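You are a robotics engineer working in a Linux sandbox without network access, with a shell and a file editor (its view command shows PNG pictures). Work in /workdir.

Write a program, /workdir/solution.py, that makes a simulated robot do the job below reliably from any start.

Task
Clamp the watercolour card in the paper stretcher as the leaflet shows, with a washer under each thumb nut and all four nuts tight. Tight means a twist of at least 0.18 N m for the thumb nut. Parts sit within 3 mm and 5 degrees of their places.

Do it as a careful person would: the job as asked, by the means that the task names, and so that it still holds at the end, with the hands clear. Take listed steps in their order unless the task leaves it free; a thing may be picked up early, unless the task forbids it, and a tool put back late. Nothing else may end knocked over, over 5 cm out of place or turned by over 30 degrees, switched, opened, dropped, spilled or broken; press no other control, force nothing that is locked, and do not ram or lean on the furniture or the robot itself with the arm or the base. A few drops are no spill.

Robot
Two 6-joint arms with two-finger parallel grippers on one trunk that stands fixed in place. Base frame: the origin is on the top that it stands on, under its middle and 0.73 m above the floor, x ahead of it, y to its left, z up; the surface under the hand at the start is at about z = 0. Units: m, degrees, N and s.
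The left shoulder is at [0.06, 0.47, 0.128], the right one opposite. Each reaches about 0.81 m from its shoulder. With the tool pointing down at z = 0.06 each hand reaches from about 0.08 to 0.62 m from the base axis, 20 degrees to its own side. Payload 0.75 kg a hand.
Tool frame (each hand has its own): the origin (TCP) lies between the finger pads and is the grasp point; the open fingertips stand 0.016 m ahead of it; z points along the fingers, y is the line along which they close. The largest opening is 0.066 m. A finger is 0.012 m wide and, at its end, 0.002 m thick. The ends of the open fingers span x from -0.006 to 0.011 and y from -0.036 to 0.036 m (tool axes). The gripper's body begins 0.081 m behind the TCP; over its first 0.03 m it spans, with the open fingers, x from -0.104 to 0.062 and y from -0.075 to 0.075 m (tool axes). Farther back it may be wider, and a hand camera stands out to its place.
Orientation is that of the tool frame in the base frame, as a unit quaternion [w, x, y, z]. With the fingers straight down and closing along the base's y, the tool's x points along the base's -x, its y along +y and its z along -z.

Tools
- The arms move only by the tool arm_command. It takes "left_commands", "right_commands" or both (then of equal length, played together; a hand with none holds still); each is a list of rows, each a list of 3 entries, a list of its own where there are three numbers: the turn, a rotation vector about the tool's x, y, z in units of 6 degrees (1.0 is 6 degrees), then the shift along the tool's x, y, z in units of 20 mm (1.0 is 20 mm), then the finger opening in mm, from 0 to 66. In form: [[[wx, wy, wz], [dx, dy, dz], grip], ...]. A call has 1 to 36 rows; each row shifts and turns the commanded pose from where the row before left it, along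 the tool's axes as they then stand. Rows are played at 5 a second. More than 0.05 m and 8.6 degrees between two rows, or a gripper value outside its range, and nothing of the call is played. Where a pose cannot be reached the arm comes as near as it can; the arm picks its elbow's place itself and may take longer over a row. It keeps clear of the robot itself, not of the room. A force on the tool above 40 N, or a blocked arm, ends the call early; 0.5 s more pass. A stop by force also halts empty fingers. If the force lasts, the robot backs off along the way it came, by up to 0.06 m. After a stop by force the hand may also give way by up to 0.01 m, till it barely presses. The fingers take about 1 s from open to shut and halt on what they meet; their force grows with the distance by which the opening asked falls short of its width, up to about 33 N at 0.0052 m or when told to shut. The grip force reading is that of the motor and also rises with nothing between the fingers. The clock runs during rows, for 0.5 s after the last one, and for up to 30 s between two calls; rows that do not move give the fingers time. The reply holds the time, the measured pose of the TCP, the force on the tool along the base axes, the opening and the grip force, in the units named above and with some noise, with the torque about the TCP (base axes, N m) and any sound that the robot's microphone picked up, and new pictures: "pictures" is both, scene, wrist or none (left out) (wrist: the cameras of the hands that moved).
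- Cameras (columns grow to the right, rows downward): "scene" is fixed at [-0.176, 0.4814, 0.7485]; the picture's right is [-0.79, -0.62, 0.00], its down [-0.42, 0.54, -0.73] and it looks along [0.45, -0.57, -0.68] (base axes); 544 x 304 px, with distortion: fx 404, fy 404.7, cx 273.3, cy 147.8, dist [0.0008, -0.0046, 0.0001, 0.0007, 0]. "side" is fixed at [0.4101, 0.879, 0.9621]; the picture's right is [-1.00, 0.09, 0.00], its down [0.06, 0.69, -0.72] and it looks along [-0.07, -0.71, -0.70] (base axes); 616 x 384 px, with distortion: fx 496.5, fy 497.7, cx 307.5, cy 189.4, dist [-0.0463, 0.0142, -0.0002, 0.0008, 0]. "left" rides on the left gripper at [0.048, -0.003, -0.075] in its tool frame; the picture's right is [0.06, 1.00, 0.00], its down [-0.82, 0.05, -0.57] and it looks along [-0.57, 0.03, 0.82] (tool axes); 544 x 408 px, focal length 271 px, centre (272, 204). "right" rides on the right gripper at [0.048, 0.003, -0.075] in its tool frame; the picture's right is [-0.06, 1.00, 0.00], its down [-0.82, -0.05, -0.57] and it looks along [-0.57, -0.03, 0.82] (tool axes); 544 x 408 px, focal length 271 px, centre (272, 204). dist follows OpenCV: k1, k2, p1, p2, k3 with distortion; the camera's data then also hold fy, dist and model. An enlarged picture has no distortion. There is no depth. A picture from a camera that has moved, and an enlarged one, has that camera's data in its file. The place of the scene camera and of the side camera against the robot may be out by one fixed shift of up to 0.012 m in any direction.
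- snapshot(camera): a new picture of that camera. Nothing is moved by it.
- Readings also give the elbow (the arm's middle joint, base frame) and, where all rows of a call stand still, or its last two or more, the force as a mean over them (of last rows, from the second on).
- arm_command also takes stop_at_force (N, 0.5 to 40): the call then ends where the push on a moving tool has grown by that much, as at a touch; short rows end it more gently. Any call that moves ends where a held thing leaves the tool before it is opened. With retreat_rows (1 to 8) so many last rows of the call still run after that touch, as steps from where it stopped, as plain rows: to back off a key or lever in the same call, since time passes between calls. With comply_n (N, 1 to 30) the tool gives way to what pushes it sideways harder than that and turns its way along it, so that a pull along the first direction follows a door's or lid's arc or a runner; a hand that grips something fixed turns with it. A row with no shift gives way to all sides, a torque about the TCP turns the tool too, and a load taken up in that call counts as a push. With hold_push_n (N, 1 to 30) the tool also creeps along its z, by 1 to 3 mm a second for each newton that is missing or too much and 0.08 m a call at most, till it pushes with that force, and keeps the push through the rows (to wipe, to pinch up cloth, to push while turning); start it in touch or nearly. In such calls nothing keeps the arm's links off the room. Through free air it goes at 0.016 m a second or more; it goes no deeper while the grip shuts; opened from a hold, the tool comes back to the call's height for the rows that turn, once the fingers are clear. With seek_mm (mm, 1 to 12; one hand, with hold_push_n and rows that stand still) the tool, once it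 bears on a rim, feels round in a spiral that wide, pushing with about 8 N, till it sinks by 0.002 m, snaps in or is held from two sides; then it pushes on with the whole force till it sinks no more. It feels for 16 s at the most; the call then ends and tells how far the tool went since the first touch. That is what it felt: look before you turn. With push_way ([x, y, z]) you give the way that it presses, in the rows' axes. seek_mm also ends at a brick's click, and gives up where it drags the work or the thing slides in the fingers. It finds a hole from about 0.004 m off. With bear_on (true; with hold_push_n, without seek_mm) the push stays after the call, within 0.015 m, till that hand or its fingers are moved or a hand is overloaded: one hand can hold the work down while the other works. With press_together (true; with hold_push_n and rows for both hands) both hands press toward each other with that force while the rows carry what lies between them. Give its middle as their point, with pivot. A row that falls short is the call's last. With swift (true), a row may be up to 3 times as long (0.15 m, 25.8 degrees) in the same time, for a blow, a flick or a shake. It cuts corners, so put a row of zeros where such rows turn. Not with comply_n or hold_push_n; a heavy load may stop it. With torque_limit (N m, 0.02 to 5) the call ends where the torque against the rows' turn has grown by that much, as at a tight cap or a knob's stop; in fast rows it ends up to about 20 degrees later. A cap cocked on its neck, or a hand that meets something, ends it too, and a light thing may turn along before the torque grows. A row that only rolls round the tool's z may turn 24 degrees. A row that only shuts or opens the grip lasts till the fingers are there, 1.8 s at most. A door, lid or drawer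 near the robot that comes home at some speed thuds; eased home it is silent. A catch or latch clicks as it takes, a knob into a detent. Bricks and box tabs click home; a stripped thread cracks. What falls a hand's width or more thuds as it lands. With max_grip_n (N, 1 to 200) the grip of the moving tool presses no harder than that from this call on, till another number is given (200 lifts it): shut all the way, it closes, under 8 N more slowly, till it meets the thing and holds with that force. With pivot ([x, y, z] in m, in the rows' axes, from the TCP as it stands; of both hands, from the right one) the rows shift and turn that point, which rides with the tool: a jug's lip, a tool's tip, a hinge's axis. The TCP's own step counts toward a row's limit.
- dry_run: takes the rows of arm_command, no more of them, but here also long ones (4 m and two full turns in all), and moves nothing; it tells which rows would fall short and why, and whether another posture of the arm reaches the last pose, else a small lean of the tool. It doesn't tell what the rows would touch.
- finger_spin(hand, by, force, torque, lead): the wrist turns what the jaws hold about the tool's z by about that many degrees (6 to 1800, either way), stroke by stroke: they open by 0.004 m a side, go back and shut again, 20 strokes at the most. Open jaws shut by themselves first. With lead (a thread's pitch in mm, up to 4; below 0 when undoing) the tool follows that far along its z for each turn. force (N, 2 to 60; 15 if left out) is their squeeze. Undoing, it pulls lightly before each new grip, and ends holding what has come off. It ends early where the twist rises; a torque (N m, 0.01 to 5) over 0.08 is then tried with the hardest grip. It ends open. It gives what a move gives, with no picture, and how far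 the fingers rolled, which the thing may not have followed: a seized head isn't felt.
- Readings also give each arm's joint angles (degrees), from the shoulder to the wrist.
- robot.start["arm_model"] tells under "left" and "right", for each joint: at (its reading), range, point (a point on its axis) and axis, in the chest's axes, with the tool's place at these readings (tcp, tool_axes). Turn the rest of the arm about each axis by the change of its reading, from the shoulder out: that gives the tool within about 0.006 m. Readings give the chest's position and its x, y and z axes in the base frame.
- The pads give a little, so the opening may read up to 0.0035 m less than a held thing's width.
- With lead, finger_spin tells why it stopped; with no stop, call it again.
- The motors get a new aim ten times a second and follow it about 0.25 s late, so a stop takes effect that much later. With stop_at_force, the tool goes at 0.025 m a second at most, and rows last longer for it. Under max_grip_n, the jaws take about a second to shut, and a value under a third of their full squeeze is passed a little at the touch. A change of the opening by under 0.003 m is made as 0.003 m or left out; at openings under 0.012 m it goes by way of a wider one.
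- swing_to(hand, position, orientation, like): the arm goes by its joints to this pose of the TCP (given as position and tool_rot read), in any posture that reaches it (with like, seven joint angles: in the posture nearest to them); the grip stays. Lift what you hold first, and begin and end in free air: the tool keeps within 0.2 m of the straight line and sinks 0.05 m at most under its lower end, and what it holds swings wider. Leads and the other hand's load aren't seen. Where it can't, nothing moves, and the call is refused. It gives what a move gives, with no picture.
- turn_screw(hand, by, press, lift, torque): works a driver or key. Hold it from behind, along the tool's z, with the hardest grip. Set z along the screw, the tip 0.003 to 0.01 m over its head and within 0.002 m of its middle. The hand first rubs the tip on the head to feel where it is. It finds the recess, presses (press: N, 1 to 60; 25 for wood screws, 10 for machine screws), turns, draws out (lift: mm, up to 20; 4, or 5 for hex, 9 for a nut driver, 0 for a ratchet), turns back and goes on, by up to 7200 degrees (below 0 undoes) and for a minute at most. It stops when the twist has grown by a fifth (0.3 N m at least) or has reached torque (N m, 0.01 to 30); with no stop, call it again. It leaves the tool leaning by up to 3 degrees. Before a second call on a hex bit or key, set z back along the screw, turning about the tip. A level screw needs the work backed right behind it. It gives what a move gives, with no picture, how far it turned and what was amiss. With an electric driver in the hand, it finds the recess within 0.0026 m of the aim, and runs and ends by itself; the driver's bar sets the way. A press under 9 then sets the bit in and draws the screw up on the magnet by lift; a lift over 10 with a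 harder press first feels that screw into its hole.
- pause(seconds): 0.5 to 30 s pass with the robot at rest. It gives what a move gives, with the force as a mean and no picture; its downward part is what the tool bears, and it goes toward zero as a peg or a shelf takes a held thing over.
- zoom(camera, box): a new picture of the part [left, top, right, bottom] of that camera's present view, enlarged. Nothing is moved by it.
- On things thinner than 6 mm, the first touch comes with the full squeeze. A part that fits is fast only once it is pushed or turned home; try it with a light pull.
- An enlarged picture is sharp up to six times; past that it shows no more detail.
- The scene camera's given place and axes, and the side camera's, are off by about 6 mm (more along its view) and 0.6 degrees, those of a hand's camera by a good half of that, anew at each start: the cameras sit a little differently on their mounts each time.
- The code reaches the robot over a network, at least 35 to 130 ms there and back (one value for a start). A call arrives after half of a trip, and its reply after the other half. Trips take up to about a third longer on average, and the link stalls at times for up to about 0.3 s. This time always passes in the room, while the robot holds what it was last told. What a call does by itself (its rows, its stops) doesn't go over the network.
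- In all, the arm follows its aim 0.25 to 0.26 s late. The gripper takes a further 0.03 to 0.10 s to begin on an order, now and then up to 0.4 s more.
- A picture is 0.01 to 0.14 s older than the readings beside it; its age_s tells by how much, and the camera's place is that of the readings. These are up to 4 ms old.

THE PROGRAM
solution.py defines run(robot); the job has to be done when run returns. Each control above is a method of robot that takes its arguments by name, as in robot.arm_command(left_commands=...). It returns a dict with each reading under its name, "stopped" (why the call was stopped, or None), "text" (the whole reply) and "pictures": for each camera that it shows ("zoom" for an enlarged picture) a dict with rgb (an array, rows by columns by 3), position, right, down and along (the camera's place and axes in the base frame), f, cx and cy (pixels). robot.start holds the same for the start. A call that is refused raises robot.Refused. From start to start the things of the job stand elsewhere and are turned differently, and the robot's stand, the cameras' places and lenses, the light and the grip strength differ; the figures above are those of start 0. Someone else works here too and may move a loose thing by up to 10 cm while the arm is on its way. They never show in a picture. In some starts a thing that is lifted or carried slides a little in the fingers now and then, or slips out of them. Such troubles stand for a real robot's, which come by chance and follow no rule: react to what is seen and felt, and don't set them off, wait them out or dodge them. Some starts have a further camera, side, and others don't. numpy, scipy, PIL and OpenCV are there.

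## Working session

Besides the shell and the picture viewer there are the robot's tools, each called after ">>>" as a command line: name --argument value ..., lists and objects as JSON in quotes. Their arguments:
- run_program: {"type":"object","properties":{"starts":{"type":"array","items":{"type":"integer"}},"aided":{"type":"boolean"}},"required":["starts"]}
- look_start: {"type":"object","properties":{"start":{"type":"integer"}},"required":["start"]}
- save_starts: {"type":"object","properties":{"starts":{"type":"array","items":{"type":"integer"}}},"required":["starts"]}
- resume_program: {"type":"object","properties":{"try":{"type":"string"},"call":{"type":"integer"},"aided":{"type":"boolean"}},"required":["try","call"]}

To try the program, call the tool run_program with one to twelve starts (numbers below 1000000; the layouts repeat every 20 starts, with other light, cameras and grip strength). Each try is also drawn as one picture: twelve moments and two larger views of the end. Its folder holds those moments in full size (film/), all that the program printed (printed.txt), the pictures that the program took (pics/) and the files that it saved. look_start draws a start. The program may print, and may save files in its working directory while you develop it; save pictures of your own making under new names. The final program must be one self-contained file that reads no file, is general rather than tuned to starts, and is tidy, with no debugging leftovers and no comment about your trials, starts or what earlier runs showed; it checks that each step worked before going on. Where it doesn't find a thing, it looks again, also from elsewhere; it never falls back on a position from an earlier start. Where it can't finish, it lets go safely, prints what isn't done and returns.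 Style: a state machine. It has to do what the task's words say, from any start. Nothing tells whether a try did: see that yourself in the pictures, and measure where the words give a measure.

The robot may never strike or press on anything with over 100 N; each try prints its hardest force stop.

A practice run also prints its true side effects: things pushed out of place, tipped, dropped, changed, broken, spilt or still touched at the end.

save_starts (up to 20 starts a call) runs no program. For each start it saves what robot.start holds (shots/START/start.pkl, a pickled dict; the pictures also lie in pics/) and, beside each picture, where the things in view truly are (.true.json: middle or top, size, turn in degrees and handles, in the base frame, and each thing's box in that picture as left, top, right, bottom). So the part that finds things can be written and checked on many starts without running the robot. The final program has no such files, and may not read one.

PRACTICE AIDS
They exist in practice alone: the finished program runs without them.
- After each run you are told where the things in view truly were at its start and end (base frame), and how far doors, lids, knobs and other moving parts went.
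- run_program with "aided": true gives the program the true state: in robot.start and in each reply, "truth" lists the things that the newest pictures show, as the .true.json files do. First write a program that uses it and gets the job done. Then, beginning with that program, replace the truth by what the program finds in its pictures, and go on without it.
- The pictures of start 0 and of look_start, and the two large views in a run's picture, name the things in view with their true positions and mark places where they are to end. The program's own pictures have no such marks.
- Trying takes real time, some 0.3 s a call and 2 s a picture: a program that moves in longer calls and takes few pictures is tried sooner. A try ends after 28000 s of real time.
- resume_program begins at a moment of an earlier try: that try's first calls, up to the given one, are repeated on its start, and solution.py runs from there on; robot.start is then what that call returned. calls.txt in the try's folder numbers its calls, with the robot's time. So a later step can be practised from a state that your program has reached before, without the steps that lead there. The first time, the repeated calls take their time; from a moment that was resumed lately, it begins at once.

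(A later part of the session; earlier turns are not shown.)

```bash
cd /workdir && cat dev/src/60_finding.py dev/src/70_cell.py
```

```text
# ---------------------------------------------------------------- finding things

class Plan:
    """The work top from above at some height, pieced together from views."""

    CELL = 0.003

    def __init__(self, views, height, middle=(0.35, -0.07), reach=(0.35, 0.68)):
        self.views = views
        axes = [np.arange(at - far, at + far, self.CELL) for at, far in zip(middle, reach)]
        self.points = np.stack([*np.meshgrid(*axes, indexing="ij"), np.full((len(axes[0]), len(axes[1])), height)], -1)
        self.pixels = [view.project(self.points) for view in views]
        self.weights = []
        for view, pixels in zip(views, self.pixels):
            sight = view.camera[:3, 3] - self.points
            self.weights.append(view.shows(pixels) * (sight[..., 2] / np.linalg.norm(sight, axis=2)) ** 3)

    def layers(self, colour):
        return [view.sample(view.likely(colour), pixels) for view, pixels in zip(self.views, self.pixels)]

    def blend(self, layers):
        votes = sum(layer * weight for layer, weight in zip(layers, self.weights))
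        return (votes / (sum(self.weights) + 0.02)).astype(np.float32)

    def share(self, colour):
        """From -1 to 1: whether each cell has this colour; 0 where no view shows it."""
        layers = [2 * layer - 1 for layer in self.layers(colour)]
        if colour == "brass":
            layers = [np.maximum(layer, 1.3 * view.sample(view.glare, pixels) - 1)
                      for layer, view, pixels in zip(layers, self.views, self.pixels)]
        return self.blend(layers)

    def stencil(self, half, radius, yaw, border):
        """Weights for the mean over a turned and rounded rectangle, less that over a border round it."""
        reach = int((np.hypot(*half) + radius + 1.5 * border) / self.CELL) + 1
        cells = self.CELL * np.stack(np.mgrid[-reach:reach + 1, -reach:reach + 1], -1)
        past = np.abs(cells @ about(UP, yaw)[:2, :2]) - half
        away = np.linalg.norm(np.maximum(past, 0), axis=2) + np.minimum(past.max(2), 0) - radius
        inside = ramp(away, self.CELL / 2, -self.CELL / 2)
        around = ramp(away, border + self.CELL / 2, border - self.CELL / 2) - inside
        return (inside / inside.sum() - 0.5 * around / around.sum()).astype(np.float32)

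    def rate(self, share, half, radius, border):
        """For each cell, how well the outline fits there at the best yaw (1 at most), and that yaw."""
        yaws = np.arange(-90, 90, 180 if radius else 3)
        ratings = np.array([cv2.filter2D(share, -1, self.stencil(np.array(half), radius, yaw, border),
                                         borderType=cv2.BORDER_CONSTANT) for yaw in yaws])
        return ratings.max(0) / 1.5, yaws[ratings.argmax(0)]

    def dark_spots(self):
        """For each cell, by how much a washer there would be darker than all that lies round it."""
        layers = []
        for layer in self.layers("dark"):
            layer = cv2.GaussianBlur(layer, (0, 0), 0.5)
            steps = [np.roll(layer, np.round(2 * way[:2]).astype(int), (0, 1))
                     - np.roll(layer, np.round(4.7 * way[:2]).astype(int), (0, 1))
                     for way in (about(UP, angle)[:, 0] for angle in range(0, 360, 45))]
            layers.append(np.clip(np.sort(steps, 0)[1:3].mean(0) / 0.15, -0.3, 1))
        return self.blend(layers)


def find_base(views):
    """A wooden rectangle with the board's colour round it, or None."""
    plan = Plan(views, BASE_TOP)
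    ratings, yaws = plan.rate((plan.share("wood") - plan.share("board")) / 2, BASE_HALF, 0, 0.03)
    cell = np.unravel_index(ratings.argmax(), ratings.shape)
    if ratings[cell] < 0.3:
        return None
    place = pose(plan.points[cell], about(UP, yaws[cell]))
    shape, doubt = base_shape(), spread([0.01, 0.01, 4], [0.015, 0.015, 0.0001])
    fits = [Fit([view], shape, place @ pose(axes=about(UP, yaw)), doubt, (12, 8, 5, 3))
            for view in views for yaw in (-5, 0, 5)]
    fit = max(fits, key=lambda fit: (fit.support - 0.4) * fit.count)
    if fit.support < 0.6:
        return place
    return pose(np.r_[fit.place[:2, 3], place[2, 3]], about(UP, heading(fit.place[:3, 0])))


def telling_views(kind, views, place, count=3):
    """Those few views that show a part best, and from the most different sides."""
    worth, sights = [], []
    for view in views:
        sight = place[:3, 3] - view.camera[:3, 3]
        shown = view.shows(view.project(apply(place, kind.cloud))).mean()
        worth.append(shown ** 2 * (sight @ view.camera[:3, 2] > 0) * np.sqrt(abs(unit(sight)[2])) / (sight @ sight))
        sights.append(sight)
    chosen = []
    while len(chosen) < count and max(worth) > 0.5:
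        chosen.append(int(np.argmax(worth)))
        worth = [value * ramp(angle_between(sight, sights[chosen[-1]]), 0, 30) for value, sight in zip(worth, sights)]
    return [views[index] for index in chosen]


def rated_fit(kind, views, guess, covariance, reaches, others=()):
    """A fit with a rating from 0 to 1 for how well it explains the views."""
    fit = Fit(views, kind.shape, guess, covariance, reaches, others)
    fit.rating = (fit.support + np.mean([overlap(view, kind.shape, fit.place, others) for view in views] or 0)) / 2
    return fit


def identify(kind, views, rough, others=()):
    """Tries the ways in which a part may lie about a rough place, and returns the best fit."""
    views = telling_views(kind, views, rough)
    doubt = spread({NUT: 15, CARD: (1, 1, 5)}.get(kind, 6), [0.006, 0.006, 0.008])
    reaches = (12, 7, 4) if kind.radius else (18, 10, 5)
    guesses = [rough @ pose(axes=stance) for stance in kind.stances]
    guesses += [rough @ pose(about(UP, yaw) @ (0.006, 0, 0)) for yaw in range(0, 360, 60) if kind.radius]
    fits = []
    for guess in guesses:
        fits.append(rated_fit(kind, views, guess, doubt, reaches, others))
        if len(fits) == 2 and max(fit.rating for fit in fits) > 0.9:
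            break
    best = sorted(fits, key=lambda fit: -fit.rating)[:3]
    return max((rated_fit(kind, views, fit.place, doubt, (5, 3, 3), others) for fit in best), key=lambda fit: fit.rating)


def search(kind, views, allowed, others=(), **window):
    """Fits of the things that look like this kind of part, the likeliest first."""
    plan = Plan(views, 0.04 if kind is CARD else 0.02, **window)
    if kind is WASHER:
        ratings, yaws = plan.dark_spots(), np.zeros(plan.points.shape[:2])
    else:
        ratings, yaws = plan.rate(plan.share(kind.shape.colour), kind.half[:2], 0.85 * kind.radius,
                                  0.02 if kind is CARD else 0.009)
    ratings = ratings * allowed(plan.points)
    for _ in range(2 * len(kind.seats) + 1):
        cell = np.unravel_index(ratings.argmax(), ratings.shape)
        if ratings[cell] < (0.12 if kind is NUT else 0.3):
            return
        rough = pose(plan.points[cell], about(UP, yaws[cell]))
        yield identify(kind, views, rough, others)
        ratings[(np.abs(apply(inverse(rough), plan.points)[..., :2]) < kind.size[:2] + 0.008).all(2)] = 0


# ---------------------------------------------------------------- both arms at the work top

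class Cell:
    """The two arms and what is known about the things before them."""

    def __init__(self, robot):
        self.robot = robot
        self.left, self.right = self.arms = Arm(robot, "left"), Arm(robot, "right")
        self.base = None
        self.base_shape, self.hand_shape = base_shape(), hand_shape()
        self.room = self.fixed = [solid(np.eye(4), (2, 2, 0.1))]
        self.parts = []
        self.chance, self.restless = np.random.default_rng(0), 0

    def place_base(self, base):
        """Takes note of where the base stands, and with it the parts that are seated on it."""
        for part in self.parts:
            if part.seat is not None:
                part.place = base @ inverse(self.base) @ part.place
        self.base, self.fixed = base, self.room + base_solids(base)

    def add(self, part):
        """Lists a part; a card or washer found well above the board rests on a stand."""
        self.parts.append(part)
        height = part.place[2, 3] - self.base[2, 3] + BASE_TOP
        if part.kind in (CARD, WASHER) and not self.on_base(part) and height > BOARD_TOP + 0.006:
            half = (CARD_HALF[0] + 0.006, CARD_HALF[1] - 0.039) if part.kind is CARD else (0.004, 0.004)
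            self.room.append(solid(part.place @ pose(-(0.02 + part.kind.half[2]) * UP), (*half, 0.019)))
            self.place_base(self.base)

    def on_base(self, part):
        return (np.abs(apply(inverse(self.base), part.place[:3, 3])[:2]) < BASE_HALF).all()

    def free_seats(self, kind):
        taken = [part.seat for part in self.parts if part.kind is kind]
        return [seat for seat in range(len(kind.seats)) if seat not in taken]

    def seat_place(self, part, seat):
        """A seat's pose, turned as the part nearly is."""
        return max(self.base @ part.kind.seats[seat] @ part.kind.twins, key=lambda place: place[:3, 0] @ part.place[:3, 0])

    def seat_under(self, part):
        """The free seat on which a part lies, or None. The card need only lie flat between the studs."""
        kind = part.kind
        sideways, height = {CARD: (0.03, 0.005), NUT: (0.004, THREAD_LENGTH + SEATED)}.get(kind, (0.004, SEATED))
        for seat in self.free_seats(kind):
            off = np.abs(apply(part.place, kind.cloud) - apply(self.seat_place(part, seat), kind.cloud))
            if off[:, :2].max() < sideways and off[:, 2].max() < height:
                return seat
        return None

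    def whim(self):
        """A chance cost, so that a step that has failed is tried another way."""
        return self.chance.uniform(0, self.restless)

    def holder(self, part):
        return next((arm for arm in self.arms if arm.part is part), None)

    def lying(self, without=None):
        return [part for part in self.parts if part is not without and not self.holder(part)]

    def solids(self, without=None):
        return self.fixed + [part.kind.solid(part.place) for part in self.lying(without)]

    def screens(self, without=None, viewer=None):
        """The shapes that may hide a part from a camera."""
        return ([(self.base_shape, self.base)] + [(part.kind.shape, part.place) for part in self.lying(without)]
                + self.busy_hands(viewer))

    def busy_hands(self, viewer=None):
        return [(self.hand_shape, arm.tool) for arm in self.arms if arm.part and arm is not viewer]

    def other(self, arm):
        return self.left if arm is self.right else self.right

    def obstacles(self, arm):
        """All that an arm has to keep clear of; the other arm counts while it holds a part."""
        other = self.other(arm)
        return self.solids() + (other.solids() + [other.part.kind.solid(other.tool @ other.grip)] if other.part else [])

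    def room_for(self, arm, tool, solids=None):
        """How far a hand in this pose, and what it holds, stay from everything else."""
        points, pads = hand_cloud(round(max(arm.opening, arm.gap), 3))
        if arm.part:
            load = apply(arm.grip, arm.part.kind.cloud)
            points, pads = np.r_[points, load], np.r_[pads, np.zeros(len(load))]
        return clearance(solids or self.obstacles(arm), apply(tool, points), pads)

    def route(self, arm, goal):
        """A path of joints to the goal that climbs over whatever lies between."""
        solids = self.obstacles(arm)
        ends = [arm.tool, arm.calibration.tool(goal)]
        rooms = np.array([self.room_for(arm, end, solids) - 0.002 for end in ends])
        least = min(0, arm.chain.room(np.array([arm.joints, goal])).min()) - 0.5

        def clear(joints, wanted):
            tool = arm.calibration.tool(joints)
            away = np.array([np.linalg.norm(difference(tool, end) * (0.1, 0.1, 0.1, 1, 1, 1)) for end in ends])
            return (arm.chain.room(joints) >= least
                    and self.room_for(arm, tool, solids) >= min(wanted, *(rooms + 10 * (wanted - 0.008) * away)))

        lifts = [np.radians(degrees) * np.array(way) for degrees in (0, 3, 6, 10, 15, 22, 30)
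                 for way in ((0, -1, 0, 0, 1, 0), (0, 0.2, -1.4, 0, 1.2, 0))][1:]
        detours = np.radians(self.chance.normal((0, -4, -8, 0, 12, 0), (8, 8, 12, 8, 12, 20), (200, 2, 6)))
        for wanted, lift in [*product((0.03, 0.015, 0.008), lifts), *product([0.008], detours)]:
            stops = np.clip(np.array([arm.joints, goal]) + lift, *arm.chain.limits.T) if lift.any() else []
            stops = [arm.joints, *stops, goal]
            path = [joints for pair in zip(stops, stops[1:]) for joints in arm.steps(*pair)]
            if all(clear((before + after) / 2, wanted) and clear(after, wanted)
                   for before, after in zip([arm.joints] + path, path)):
                return path
        raise Trouble(f"there is no free way for the {arm.name} arm")

    def travel(self, arm, goal, **options):
        """Takes an arm to the given joints, once the other one is out of its way."""
        if not self.other(arm).part:
            self.park(self.other(arm))
        self.go(arm, goal, **options)

    def go(self, arm, goal, **options):
        if not arm.anchored:
            arm.anchor()
        arm.bias = np.zeros(6)
        if arm.follow(self.route(arm, goal), **options):
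            raise Trouble(f"the {arm.name} arm was stopped on its way")

    def park(self, arm):
        goal = arm.chain.solve(pose(np.r_[arm.chain.shoulder[:2] + (0.24, -0.04 * arm.chain.side), 0.24], leaning(0)))
        if np.abs(goal - arm.joints).max() > 0.1:
            self.go(arm, goal, rest=0)

    def viewpoints(self, arm, point, distance, pitches=(-35, -15, 5, 25, 45)):
        """Joints, tool poses and lines of sight with which the hand's camera looks at a point."""
        for yaw, pitch in product(range(-180, 180, 20), pitches):
            tool = arm.aimed(leaning(yaw, pitch), point, -0.4, distance)
            joints = arm.solve(tool, 3)
            if joints is not None:
                yield joints, tool, point - apply(tool, arm.calibration.eye()[:3, 3])

    def viewpoint(self, arm, points, distance, unlike=(), screens=()):
        """The joints for a clear view of some points, from another side than the given sights; or None."""
        middle, options = points.mean(0), []
        for joints, tool, sight in self.viewpoints(arm, middle, distance):
            cost = (100 * (1 - arm.sees(tool, points).mean()) + 0.4 * abs(angle_between(sight, -UP) - 25)
                    + sum(max(0, 50 - angle_between(sight, other)) for other in unlike)
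                    + 0.1 * arm.effort(joints) + 2 * self.whim())
            options.append((cost, joints, tool, middle - sight))
        best = (np.inf, None)
        for cost, joints, tool, eye in sorted(options, key=lambda option: option[0]):
            if cost < best[0] and self.room_for(arm, tool) > 0.015:
                hidden = [shape.hides(apply(inverse(at), eye), apply(inverse(at), points)) for shape, at in screens]
                best = min(best, (cost + 100 * np.any(hidden, 0).mean(), joints), key=lambda option: option[0])
        return best[1]

    def colour_cast(self, arm, shot):
        """By how much the base and the board round it are too red and too blue in a hand's picture."""
        view = arm.view(shot)
        top = np.array([(x, y, 0) for x in np.linspace(-0.09, 0.09, 15) for y in np.linspace(-0.12, 0.12, 15)])
        round_it = top[(np.abs(top[:, :2]) > (0.075, 0.11)).any(1)] * (1.65, 1.4, 1) + (BOARD_TOP - BASE_TOP) * UP
        casts = []
        for points, proper in ((top, WOOD_TINT), (round_it, BOARD_TINT)):
            pixels = view.project(apply(self.base, points))
            shown = view.sample(view.image, pixels[None])[0, view.shows(pixels)] / arm.gains
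            if len(shown) > 20:
                casts.append(np.median(tints(shown), 0) - proper)
        return casts

    def sight_base(self, arm, shot):
        """The base in a hand's picture as a sighting, or None."""
        view, calibration = arm.view(shot), arm.calibration
        doubt = calibration.doubt(shot[1], self.base) + spread(0.3, 0.001)

        def rating(fit):
            return fit.support * overlap(view, self.base_shape, fit.place) ** 2 * (fit.count > 60)

        fit = Fit([view], self.base_shape, self.base, 4 * doubt, (5, 3, 3))
        for step in np.random.default_rng(0).multivariate_normal(np.zeros(6), doubt + spread(1, 0.003), 10):
            if rating(fit) > 0.8:
                break
            guess = slide_onto(view, self.base_shape, moved(self.base, step), 54)
            other = Fit([view], self.base_shape, guess, 4 * doubt + spread(2, 0.006), (24, 16, 10, 5, 3, 3))
            fit = max(fit, other, key=rating)
        return calibration.sighting(shot[1], self.base, view.camera, fit) if rating(fit) > 0.7 else None

    def sight_fingers(self, arm, shot):
        view = View(shot[0], arm.gains, arm.calibration.eye())
        fit = Fit([view], fingers_shape(shot[2]), np.eye(4), spread(1, 0.004), (16, 8, 4, 3))
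        return arm.calibration.sighting(None, np.eye(4), view.camera, fit) if fit.support > 0.6 else None

    def calibration_postures(self, arm, count):
        """Postures that look at the base and differ as much as they can, a plain one first."""
        postures = []
        for yaw, pitch, roll, distance in product(range(0, 360, 20), (-25, -5, 15), (-20, 0, 20), (0.24, 0.31)):
            tool = arm.aimed(leaning(yaw, pitch, roll), self.base[:3, 3], -0.3, distance)
            joints = arm.solve(tool, 5)
            if joints is not None and self.room_for(arm, tool) > 0.045:
                postures.append(joints)
        chosen = [self.viewpoint(arm, apply(self.base, self.base_shape.points), 0.36)]
        while len(chosen) < count:
            apart = np.linalg.norm((np.array(postures)[:, None] - chosen) * (3, 2, 2, 1.5, 1.5, 0.7), axis=2)
            chosen.append(postures[np.argmax(apart.min(1) + [0.02 * self.whim() for _ in postures])])
        return chosen[:1] + sorted(chosen[1:], key=lambda joints: joints[5])

    def calibrate(self, arm):
        """Looks at the base from many postures, which have to agree. Returns the shots."""
        shots, sightings, casts = [], [], []
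        arm.calibration = Calibration(arm.chain, arm.calibration.lens)
        for joints in self.calibration_postures(arm, 10):
            self.travel(arm, joints, look=True, rest=2)
            shots.append(arm.shot())
            casts += self.colour_cast(arm, shots[-1])
            arm.gains = gains_against(np.median(casts, 0)) if casts else arm.gains
            sightings += filter(None, [self.sight_base(arm, shots[-1])])
            arm.calibration.learn(sightings)
        for _ in range(2):
            bases = list(filter(None, (self.sight_base(arm, shot) for shot in shots)))
            fingers = list(filter(None, (self.sight_fingers(arm, shot) for shot in shots[::3])))
            arm.sightings = bases + fingers
            arm.calibration.learn(arm.sightings)
        if sum(arm.calibration.miss(sighting) < 3 for sighting in bases) < 7 or not fingers:
            raise Trouble(f"the {arm.name} hand's camera cannot make out the stretcher's base")
        return shots
```

```bash
cd /workdir && cat dev/src/72_eyes.py dev/src/75_plan.py
```

```text
# ---------------------------------------------------------------- keeping track of the parts

class Lookout:
    """Finds the parts with the hands' cameras and keeps the cell's list of them true."""

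    def __init__(self, cell):
        self.cell = cell

    def allowed(self, kind, without=None):
        """A test for the places where a part of this kind may yet turn up."""
        cell = self.cell
        taken = [(inverse(levelled(part.place)), part.kind.size[:2] + 0.009 * (kind is WASHER))
                 for part in cell.lying(without) if part.kind is not CARD or kind is CARD]

        def test(points):
            x, y, _ = np.moveaxis(apply(inverse(cell.base), points), -1, 0)
            free = (x > -0.29) & (x < BOARD_HALF[0] + 0.03) & (y > -WALL) & (y < np.where(x < -0.17, 0.5, 0.42))
            for arm in cell.arms:
                free &= np.linalg.norm(points[..., :2] - arm.chain.shoulder[:2], axis=-1) > 0.1
            for back, size in taken:
                free &= (np.abs(apply(back, points)[..., :2]) > size).any(-1)
            return free
        return test

    def missing(self, kind):
        return len(kind.seats) - sum(part.kind is kind for part in self.cell.parts)

    def gather(self, views):
        """Adds to the list what the views show of the parts that are missing from it."""
        for kind in (CARD, LONG_BAR, SHORT_BAR, NUT, WASHER):
            fits = search(kind, views, self.allowed(kind), self.cell.screens()) if self.missing(kind) else ()
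            for fit in sorted(fits, key=lambda fit: -fit.rating):
                say('   candidate', kind.name, '%.2f %.2f' % (fit.rating, fit.weakest), fit.place[:3, 3] * 1000)
                if (self.missing(kind) and fit.rating > 0.6 and (fit.weakest > 0.25 or fit.rating > 0.7)
                        and self.allowed(kind)(fit.place[:3, 3])):
                    self.cell.add(Part(kind, tidied(kind, fit.place)))

    def survey(self, views=()):
        """Looks over the whole work top, and once more from elsewhere if a part is still missing."""
        cell, views = self.cell, list(views)
        spots = apply(cell.base, [(x, y, -0.02) for x in np.arange(-0.28, 0.19, 0.02) for y in np.arange(-0.57, 0.5, 0.02)])
        spots = spots[self.allowed(CARD)(spots) | (np.abs(apply(inverse(cell.base), spots)[:, 1]) < 0.4)]

        def cover(shown, eye):
            sight = eye - spots
            return shown * (sight[:, 2] / np.linalg.norm(sight, axis=1)) ** 3

        covered = sum(cover(view.shows(view.project(spots)), view.camera[:3, 3]) for view in views)
        for wanted in (0.6, 1.8):
            for arm in sorted(cell.arms, key=lambda arm: abs(arm.tool[1, 3])):
                mine = spots[:, 1] * arm.chain.side > -0.02
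                options = [(joints, cover(arm.sees(tool, spots), point - sight))
                           for point in spots[mine][::53] for joints, tool, sight in cell.viewpoints(arm, point, 0.35, (0, 20))
                           if cell.room_for(arm, tool, cell.fixed) > 0.06]
                for _ in range(6):
                    gains = [np.minimum(gain, np.maximum(wanted - covered, 0))[mine].sum() for _, gain in options]
                    best = np.argmax([gain * (1 - arm.effort(joints) / 400) for gain, (joints, _) in zip(gains, options)])
                    if gains[best] < 4:
                        break
                    joints, gain = options.pop(best)
                    arm.opening = WIDE_OPEN
                    cell.travel(arm, joints, look=True)
                    views.append(arm.view())
                    covered = covered + gain
            self.gather(views)
            if not any(self.missing(kind) for kind in KINDS):
                return

    def views_of(self, arm, points, distance, screens=(), unlike=()):
        """Views of some points from two sides, as far as the arm can get them, and unlike some earlier views."""
        views = []
        for _ in range(2):
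            sights = [points.mean(0) - view.camera[:3, 3] for view in (*unlike, *views)]
            options = (self.cell.viewpoint(arm, points, distance * factor, sights, screens) for factor in (1, 1.3, 1.7))
            joints = next((joints for joints in options if joints is not None), None)
            if joints is not None:
                arm.opening = WIDE_OPEN
                self.cell.travel(arm, joints, look=True)
                views.append(arm.view())
        return views

    def close_views(self, arm, part, place, unlike=()):
        return self.views_of(arm, apply(place, part.kind.cloud), part.kind.distance, self.cell.screens(part), unlike)

    def confirm(self, arm, part):
        """Makes sure from the hand's newest picture that a part is still there, and corrects its place."""
        fit = rated_fit(part.kind, [arm.view()], part.place, spread(0.7, [0.002, 0.002, 0.001]), (8, 5, 3),
                        self.cell.screens(part, arm))
        say('   check', part.kind.name, '%.2f %.2f' % (fit.rating, fit.weakest), mm(difference(fit.place, part.place)), true(arm, part=part, place=fit.place))
        if fit.rating < 0.5 or fit.weakest < (0.08 if part.kind is CARD else 0.2):
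            raise Trouble(f"the {part.kind.name} has been moved")
        part.place = shifted(part.place, fit.place[:3, 3] - part.place[:3, 3])

    def check_grip(self, arm, keep=True):
        """Sees how the held part sits in the fingers. A passing strain is not kept as its grip.

        This camera looks along a bar, so it is left to the other one to tell how far that has slid.
        """
        kind, tool = arm.part.kind, arm.tool
        play = spread((3, 10, 3) if kind.radius else (2, 3, 1), (0.003, 0.0005, 0.003), arm.grip[:3, 3], TIP * UP)
        if not kind.radius:
            along = np.r_[0, 0, 0, arm.grip[:3, 0]] / 0.00003
            play = np.linalg.inv(np.linalg.inv(play) + np.outer(along, along))
        axes = np.kron(np.eye(2), tool[:3, :3])
        fit = rated_fit(kind, [arm.view()], tool @ arm.grip, axes @ play @ axes.T, (14, 8, 4, 3))
        say('   grip', kind.name, '%.2f %.2f %.2f' % (fit.rating, fit.support, fit.weakest), mm(difference(inverse(tool) @ fit.place, arm.grip)), 'gap %.1f' % (1000 * arm.gap))
        if fit.rating < 0.45 or abs(arm.gap - arm.width) > 0.004:
            raise Trouble(f"the {kind.name} is not where it should be in the fingers")
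        arm.part.place = fit.place
        if keep:
            arm.grip = inverse(tool) @ fit.place

    def measure(self, arm):
        """The other hand looks where the held part and the base are. Returns whether it saw the part."""
        cell, part, helper = self.cell, arm.part, self.cell.other(arm)
        arm.relax(look=True)
        views = self.close_views(helper, part, arm.tool @ arm.grip)
        arm.play([], look=True)
        part.place = arm.tool @ arm.grip
        doubt = spread(4, 0.006, part.place[:3, 3], apply(arm.tool, TIP * UP))
        fit = rated_fit(part.kind, views, part.place, doubt, (24, 14, 8, 5, 3), cell.screens(part))
        say('   measured %.2f %.2f' % (fit.rating, fit.weakest), len(views), mm(difference(fit.place, part.place)), true(arm, place=fit.place))
        if fit.rating > 0.55:
            part.place, arm.grip = fit.place, inverse(arm.tool) @ fit.place
            self.track_base(views)
        cell.park(helper)
        return fit.rating > 0.55

    def fit_base(self, views, guess, doubt, reaches, viewer=None):
        """A fit of the base together with the bars that are home on it."""
        cell = self.cell
        bars = [part for part in cell.parts if part.done and part.kind in (LONG_BAR, SHORT_BAR)]
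        others = [(part.kind.shape, part.place) for part in cell.parts if part not in bars] + cell.busy_hands(viewer)
        return Fit(views, cell.base_shape, guess, doubt, reaches, others, [(bar.kind.shape, bar.kind.seats[bar.seat]) for bar in bars])

    def track_base(self, views, viewer=None):
        """Follows the base, which has some play between its cleats."""
        doubt = spread((0.01, 0.01, 0.5), (0.0015, 0.0015, 0.0001))
        fit = self.fit_base(views, self.cell.base, doubt, (10, 6, 4, 3), viewer)
        say('   base %.2f %.2f' % (fit.support, fit.weakest), fit.count, mm(difference(fit.place, self.cell.base)))
        if fit.support > 0.5:
            self.cell.place_base(fit.place)

    def refind_base(self, arm):
        """Looks at the whole base from two sides, in case it has been pushed out of its cleats."""
        cell, doubt = self.cell, spread((0.01, 0.01, 3), (0.01, 0.01, 0.0001))
        views = self.views_of(arm, apply(cell.base, cell.base_shape.points[::4]), 0.36)
        steps = [np.zeros(6), *cell.chance.multivariate_normal(np.zeros(6), doubt, 8)]
        fit = max((self.fit_base(views, moved(cell.base, step), doubt, (18, 10, 5, 3)) for step in steps),
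                  key=lambda fit: fit.support + fit.weakest)
        say('   refound base %.2f %.2f' % (fit.support, fit.weakest), fit.count, mm(difference(fit.place, cell.base)))
        if fit.support > 0.55 and fit.weakest > 0.3:
            cell.place_base(fit.place)

    def follow_nut(self, arm, nut):
        """Finds a nut on its stud in the hand's newest picture; the base may have given way."""
        view = arm.view()
        fit = max((rated_fit(NUT, [view], guess, spread(0.5, 0.003), (14, 8, 4, 3))
                   for guess in (nut.place, slide_onto(view, NUT.shape, nut.place, 30))), key=lambda fit: fit.rating)
        say('      nut %.2f' % fit.rating, 1000 * apply(inverse(arm.tool), fit.place[:3, 3]), true(arm, part=nut, place=fit.place))
        if fit.rating < 0.6:
            raise Trouble("a thumb nut is not between the fingers")
        nut.place = shifted(nut.place, fit.place[:3, 3] - nut.place[:3, 3])

    def seat_miss(self, arm, part):
        """How far the corners of a part on a seat are from their places, in the base's axes; None if it is not there."""
        cell, kind, views = self.cell, part.kind, []
        for _ in range(2):
            views = self.close_views(arm, part, cell.base @ kind.seats[part.seat], views)
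            self.track_base(views)
            goal = cell.seat_place(part, part.seat)
            guess = part.place if kind is CARD else shifted(goal, (kind is NUT and not part.tight) * THREAD_LENGTH * UP)
            doubt = spread((1, 1, 3), (0.005, 0.005, 0.001)) if kind is CARD else spread((3, 3, 0.5), (0.001, 0.001, 0.004))
            fit = rated_fit(kind, views, guess, doubt, (12, 7, 4, 3), cell.screens(part))
            say('   seated? %.2f %.2f' % (fit.rating, fit.weakest), len(views), mm(difference(fit.place, goal)), true(arm, part=part, place=fit.place))
            if fit.rating > 0.55:
                part.place = fit.place
                return (apply(fit.place, kind.cloud) - apply(goal, kind.cloud)) @ cell.base[:3, :3]
        return None

    def inspect(self, arm, part):
        """Takes a close look at a part from two sides; follows it if it has been moved."""
        cell, kind, views = self.cell, part.kind, []
        for _ in range(3):
            views = self.close_views(arm, part, part.place, views)
            if not views:
                break
            fit = identify(kind, views, levelled(part.place), cell.screens(part))
            alone = [rated_fit(kind, [view], fit.place, spread(0.5, 0.0007), (3,), cell.screens(part)).rating for view in views]
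            say('   inspect',kind.name,fit.place[:3,3]*1000,'tilt %.0f'%angle_between(fit.place[:3,2],UP),'%.2f'%fit.rating,np.array(alone))
            if fit.rating > 0.68 and alone[-1] > 0.55:
                part.place = tidied(kind, fit.place)
                sunk = -clearance(cell.fixed[:2], apply(part.place, kind.cloud))
                part.place = shifted(part.place, np.clip(sunk, 0, 0.0015) * UP)
                return
            window = {"middle": part.place[:2, 3], "reach": [0.13 + kind.size.max()] * 2}
            fit = next((fit for fit in search(kind, views[-1:], self.allowed(kind, part), cell.screens(part), **window)
                        if fit.rating > 0.6), None)
            if fit is None:
                break
            part.place = fit.place
        cell.parts.remove(part)
        raise Trouble(f"a {kind.name} is not where it was seen")


# ---------------------------------------------------------------- choosing arms and grips

def way_out(tool):
    """The steepest way up that runs along the pads; straight back if they lie nearly level, or high in the air."""
    roll, height = tool[..., 2:3, 1], tool[..., 2:3, 3]
    upward = (UP - roll * tool[..., :3, 1]) / np.sqrt(1.0001 - roll ** 2)
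    return np.where((np.abs(roll) < 0.65) & (height < 0.14), upward, -tool[..., :3, 2])


def tidied(kind, place):
    """A measured pose without the slight lean that is only noise; round parts get a level y axis."""
    axis = place[:3, 2] * (np.sign(place[2, 2]) if kind is WASHER else 1)
    level = {WASHER: 14, NUT: 7}.get(kind, 2.5)
    for upright in (UP, -UP):
        axis = upright if angle_between(axis, upright) < level else axis
    if not kind.radius:
        return pose(place[:3, 3], swing(place[:3, 2], axis) @ place[:3, :3])
    return pose(place[:3, 3], about(UP, heading(axis)) @ about(LEFT, angle_between(axis, UP)))


def cheapest(options, default=None):
    return min(options, key=lambda option: option[0], default=default)


class Move:
    """One arm takes a part in one grip and brings it to a goal: a seat, a place to rest, or the other hand."""

    def __init__(self, cost, arm, grip, twin, goal, seat=None, aloft=False):
        self.cost, self.arm, self.grip, self.twin = cost, arm, grip, twin
        self.goal, self.seat, self.aloft = goal, seat, aloft


class Planner:
    """Finds the least awkward way to get a part to a free seat, or to a place on the way there."""

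    RELAY = 20

    def __init__(self, cell):
        self.cell = cell

    def hold(self, arm, kind, place, grip, solids, limit=np.inf, rise=HOVER, lowest=-0.6):
        """The cost and the twin of the best pose in which an arm has a part at a place; inf if none beats the limit."""
        tools = place @ kind.twins @ inverse(grip.place)
        best = (np.inf, None)
        if tools[:, 2, 2].min() > lowest:
            return best
        above = tools.copy()
        above[:, :3, 3] += rise * way_out(tools)
        costs = np.array([1, 0.5]) @ arm.strain(np.r_[tools, above]).reshape(2, -1)
        costs += np.where(tools[:, 2, 2] > lowest, np.inf, 6 * np.arccos(-0.9999 * tools[:, 2, 2]) + 20 * abs(tools[:, 2, 1]))
        points, pads = hand_cloud(round(grip.width + FINGER_ROOM, 3))
        for index in np.argsort(costs):
            if costs[index] >= min(limit, best[0] - 2):
                break
            hand, way = apply(tools[index], points), way_out(tools[index])
            if clearance(solids, hand + 0.002 * (kind is WASHER) * way, pads) > 0.0002:
                tight = ramp(clearance(solids, hand + 0.007 * way, pads), 0.005, 0)
                best = cheapest([best, (costs[index] + 12 * tight, kind.twins[index])])
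        return best

    def seat_goals(self, kind):
        """Where a part is let go at each free seat."""
        return [(0, shifted(self.cell.base @ kind.seats[seat], kind.drop * UP), seat) for seat in self.cell.free_seats(kind)]

    def carry(self, part, goals, grips, limit=np.inf):
        """The best move to one of the goals, which are given as (cost, place, seat); or None."""
        kind, solids, best = part.kind, self.cell.solids(part), None
        giver = self.cell.holder(part)
        around = {"solids": solids + giver.solids(), "lowest": 0.5} if giver else {"solids": solids}
        for grip, arm in product(grips, self.cell.arms):
            if arm is not giver and goals and grip.cost + goals[0][0] < limit:
                taking, twin = self.hold(arm, kind, part.place, grip, limit=limit - grip.cost - goals[0][0], **around)
                for cost, goal, seat in goals:
                    cost += grip.cost + taking + self.cell.whim()
                    if cost < limit:
                        cost += self.hold(arm, kind, goal, grip, solids, limit - cost)[0]
                    if cost < limit:
                        best, limit = Move(cost, arm, grip, twin, goal, seat), cost
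        return best

    def seating_grips(self, part, arm, grips):
        """Those of the grips in which an arm can seat a part, as (cost, arm, grip), the best first."""
        solids, goals = self.cell.solids(part), self.seat_goals(part.kind)
        options = [(grip.cost + min(self.hold(arm, part.kind, goal, grip, solids)[0] for _, goal, _ in goals), arm, grip)
                   for grip in grips]
        return sorted((option for option in options if option[0] < np.inf), key=lambda option: option[0])

    def rests(self, part, stances, onward):
        """The best free and flat places to lay a part in some stance, for one of (cost, arm, grip) to follow."""
        cell, kind, solids, spots, goals = self.cell, part.kind, self.cell.solids(part), [], []
        for x, y, (level, cost) in product(np.arange(-0.225, 0.12, 0.03), np.arange(-0.3, 0.36, 0.02),
                                           ((BOARD_TOP, 0), (0, 3), (BASE_TOP, 15))):
            spot = apply(cell.base, (x, y, level - BASE_TOP))
            if clearance(solids, spot[None] + 0.03 * UP) > 0.024 and clearance(cell.fixed, spot[None] - 0.002 * UP) < 0:
                spots.append((cost + 20 * np.linalg.norm(spot - part.place[:3, 3]), spot))
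        for (cost, spot), stance in product(sorted(spots, key=lambda option: option[0]), stances):
            axes, cost = cell.base[:3, :3] @ stance, cost + self.RELAY
            place = pose(spot - (kind.cloud @ axes.T)[:, 2].min() * UP, axes)
            worst = further = goals[15][0] - cost if len(goals) > 15 else np.inf
            for extra, arm, grip in onward:
                if extra < further:
                    further = min(further, extra + self.hold(arm, kind, place, grip, solids, further - extra)[0])
            outline = (kind.cloud * (1 + 0.005 / kind.size)) @ axes.T * (1, 1, 0) + spot
            if (further < worst and clearance(solids, outline + 0.013 * UP) > 0.012
                    and all(clearance(cell.fixed, point[None]) < 0 for point in outline[::6] - 0.002 * UP)):
                goals.append((cost + further, shifted(place, 0.0015 * UP), None))
                goals.sort(key=lambda goal: goal[0])
        return goals[:24]

    def meeting(self, part):
        """A move that holds a bar out in the air, so that the other hand can take it by another face."""
        cell, kind, pairs = self.cell, part.kind, []
        points, pads = hand_cloud(round(BAR_WIDTH + FINGER_ROOM, 3))
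        for giver in cell.arms:
            takes = [(grip.cost, grip, *self.hold(giver, kind, part.place, grip, cell.solids(part))) for grip in kind.grips]
            takes = sorted((take for take in takes if take[2] < np.inf), key=lambda take: take[0] + take[2])
            puts = self.seating_grips(part, cell.other(giver), kind.grips)
            for (own, first, taking, twin), (putting, _, second), other in product(takes[:40], puts[:40], kind.twins):
                tools = inverse(first.place), other @ inverse(second.place)
                if clearance(hand_solids(tools[0]), apply(tools[1], points), pads) > 0.012:
                    pairs.append((own + taking + putting, giver, first, twin, tools))
        best = None
        for cost, giver, grip, twin, tools in sorted(pairs, key=lambda pair: pair[0])[:20]:
            for y, yaw, roll in product((-0.05, 0, 0.05), range(0, 360, 45), range(0, 360, 45)):
                place = pose((cell.base[0, 3] - 0.03, y, 0.18), about(UP, yaw) @ about(AHEAD, roll))
                hands = [(arm, place @ tool) for arm, tool in zip((giver, cell.other(giver)), tools)]
                if all(tool[2, 2] < 0.1 and tool[1, 2] * arm.chain.side < 0.1 for arm, tool in hands):
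                    total = cost + sum(arm.strain(tool) for arm, tool in hands)
                    if total < (best.cost if best else np.inf):
                        best = Move(total, giver, grip, twin, place, aloft=True)
        return best

    def relay(self, part, stances, onward, limit=np.inf):
        """A move to a place of rest. A nut may be let go a little askew, and then tips into its stance."""
        goals = self.rests(part, stances, onward)
        move = self.carry(part, goals, part.kind.grips, limit)
        if move or part.kind is not NUT or limit < np.inf:
            return move
        askew = [(cost, shifted(place @ pose(axes=axes), 0.002 * UP), None)
                 for cost, place, _ in goals[:8] for axes in tipped([(18, 8)])]
        return self.carry(part, askew, part.kind.grips)

    def clearings(self, part):
        """Places close by, on the same level, where a part would have more room round it."""
        solids, goals = self.cell.solids(part), []
        outline = apply(part.place, part.kind.cloud)
        outline[:, 2] = outline[:, 2].min()
        least = min(0.003, clearance(solids, outline + 0.004 * UP) - 0.0005)
        for distance, yaw in product((0.015, 0.03, 0.045), range(0, 360, 30)):
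            shift = distance * about(UP, yaw)[:, 0]
            if (all(clearance(solids, outline + share * shift + 0.004 * UP) > least for share in (0.25, 0.5, 0.75, 1))
                    and clearance(self.cell.fixed, outline.mean(0)[None] + shift - 0.003 * UP) < 0):
                room = clearance(solids, outline + shift + 0.024 * UP)
                goals.append((2000 * (0.024 - room) + 200 * distance, shifted(levelled(part.place), shift), None))
        return sorted(goals, key=lambda goal: goal[0])

    def dragging(self, part, goals):
        """A move that drags a part to one of the goals; its grip has the open fingertips just above the part."""
        top = (part.kind.cloud @ part.place[:3, :3].T)[:, 2].max() + 0.004
        part.place = levelled(part.place)
        grips = [Grip(pinched(leaning(yaw), top * UP, (TIP_MIDDLE, 0, TIP)), min(part.kind.half[0], 0.038))
                 for yaw in (range(0, 180, 30) if part.kind is CARD else [90])]
        return self.carry(part, goals, grips)

    def plan(self, part):
        """The next move of a bar, washer or nut. A nut can only be seated when held nearly along its axis."""
        kind = part.kind
        seating = [grip for grip in kind.grips if grip.place[2, 2] < (-0.97 if kind is NUT else -0.5)]
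        move = self.carry(part, self.seat_goals(kind), seating)
        if self.cell.holder(part) or (move and move.cost < self.RELAY + 20):
            return move
        onward = [option for arm in self.cell.arms for option in self.seating_grips(part, arm, seating[:40])[:3]]
        if part.place[2, 2] > -0.5:
            stances = [np.eye(3)] if kind.radius else [np.eye(3), about(UP, 90)]
            move = self.relay(part, stances, onward, move.cost - 5 if move else np.inf) or move
        if move or kind is WASHER:
            return move
        if kind is not NUT:
            return self.meeting(part)
        onward = [(0, arm, grip) for arm, grip in product(self.cell.arms, kind.grips)
                  if abs(angle_between(grip.place[:3, 2], -UP) - 45) < 1 and grip.cost < 8]
        return self.relay(part, [about(UP, yaw) @ about(LEFT, 90) for yaw in range(0, 360, 45)], onward)
```

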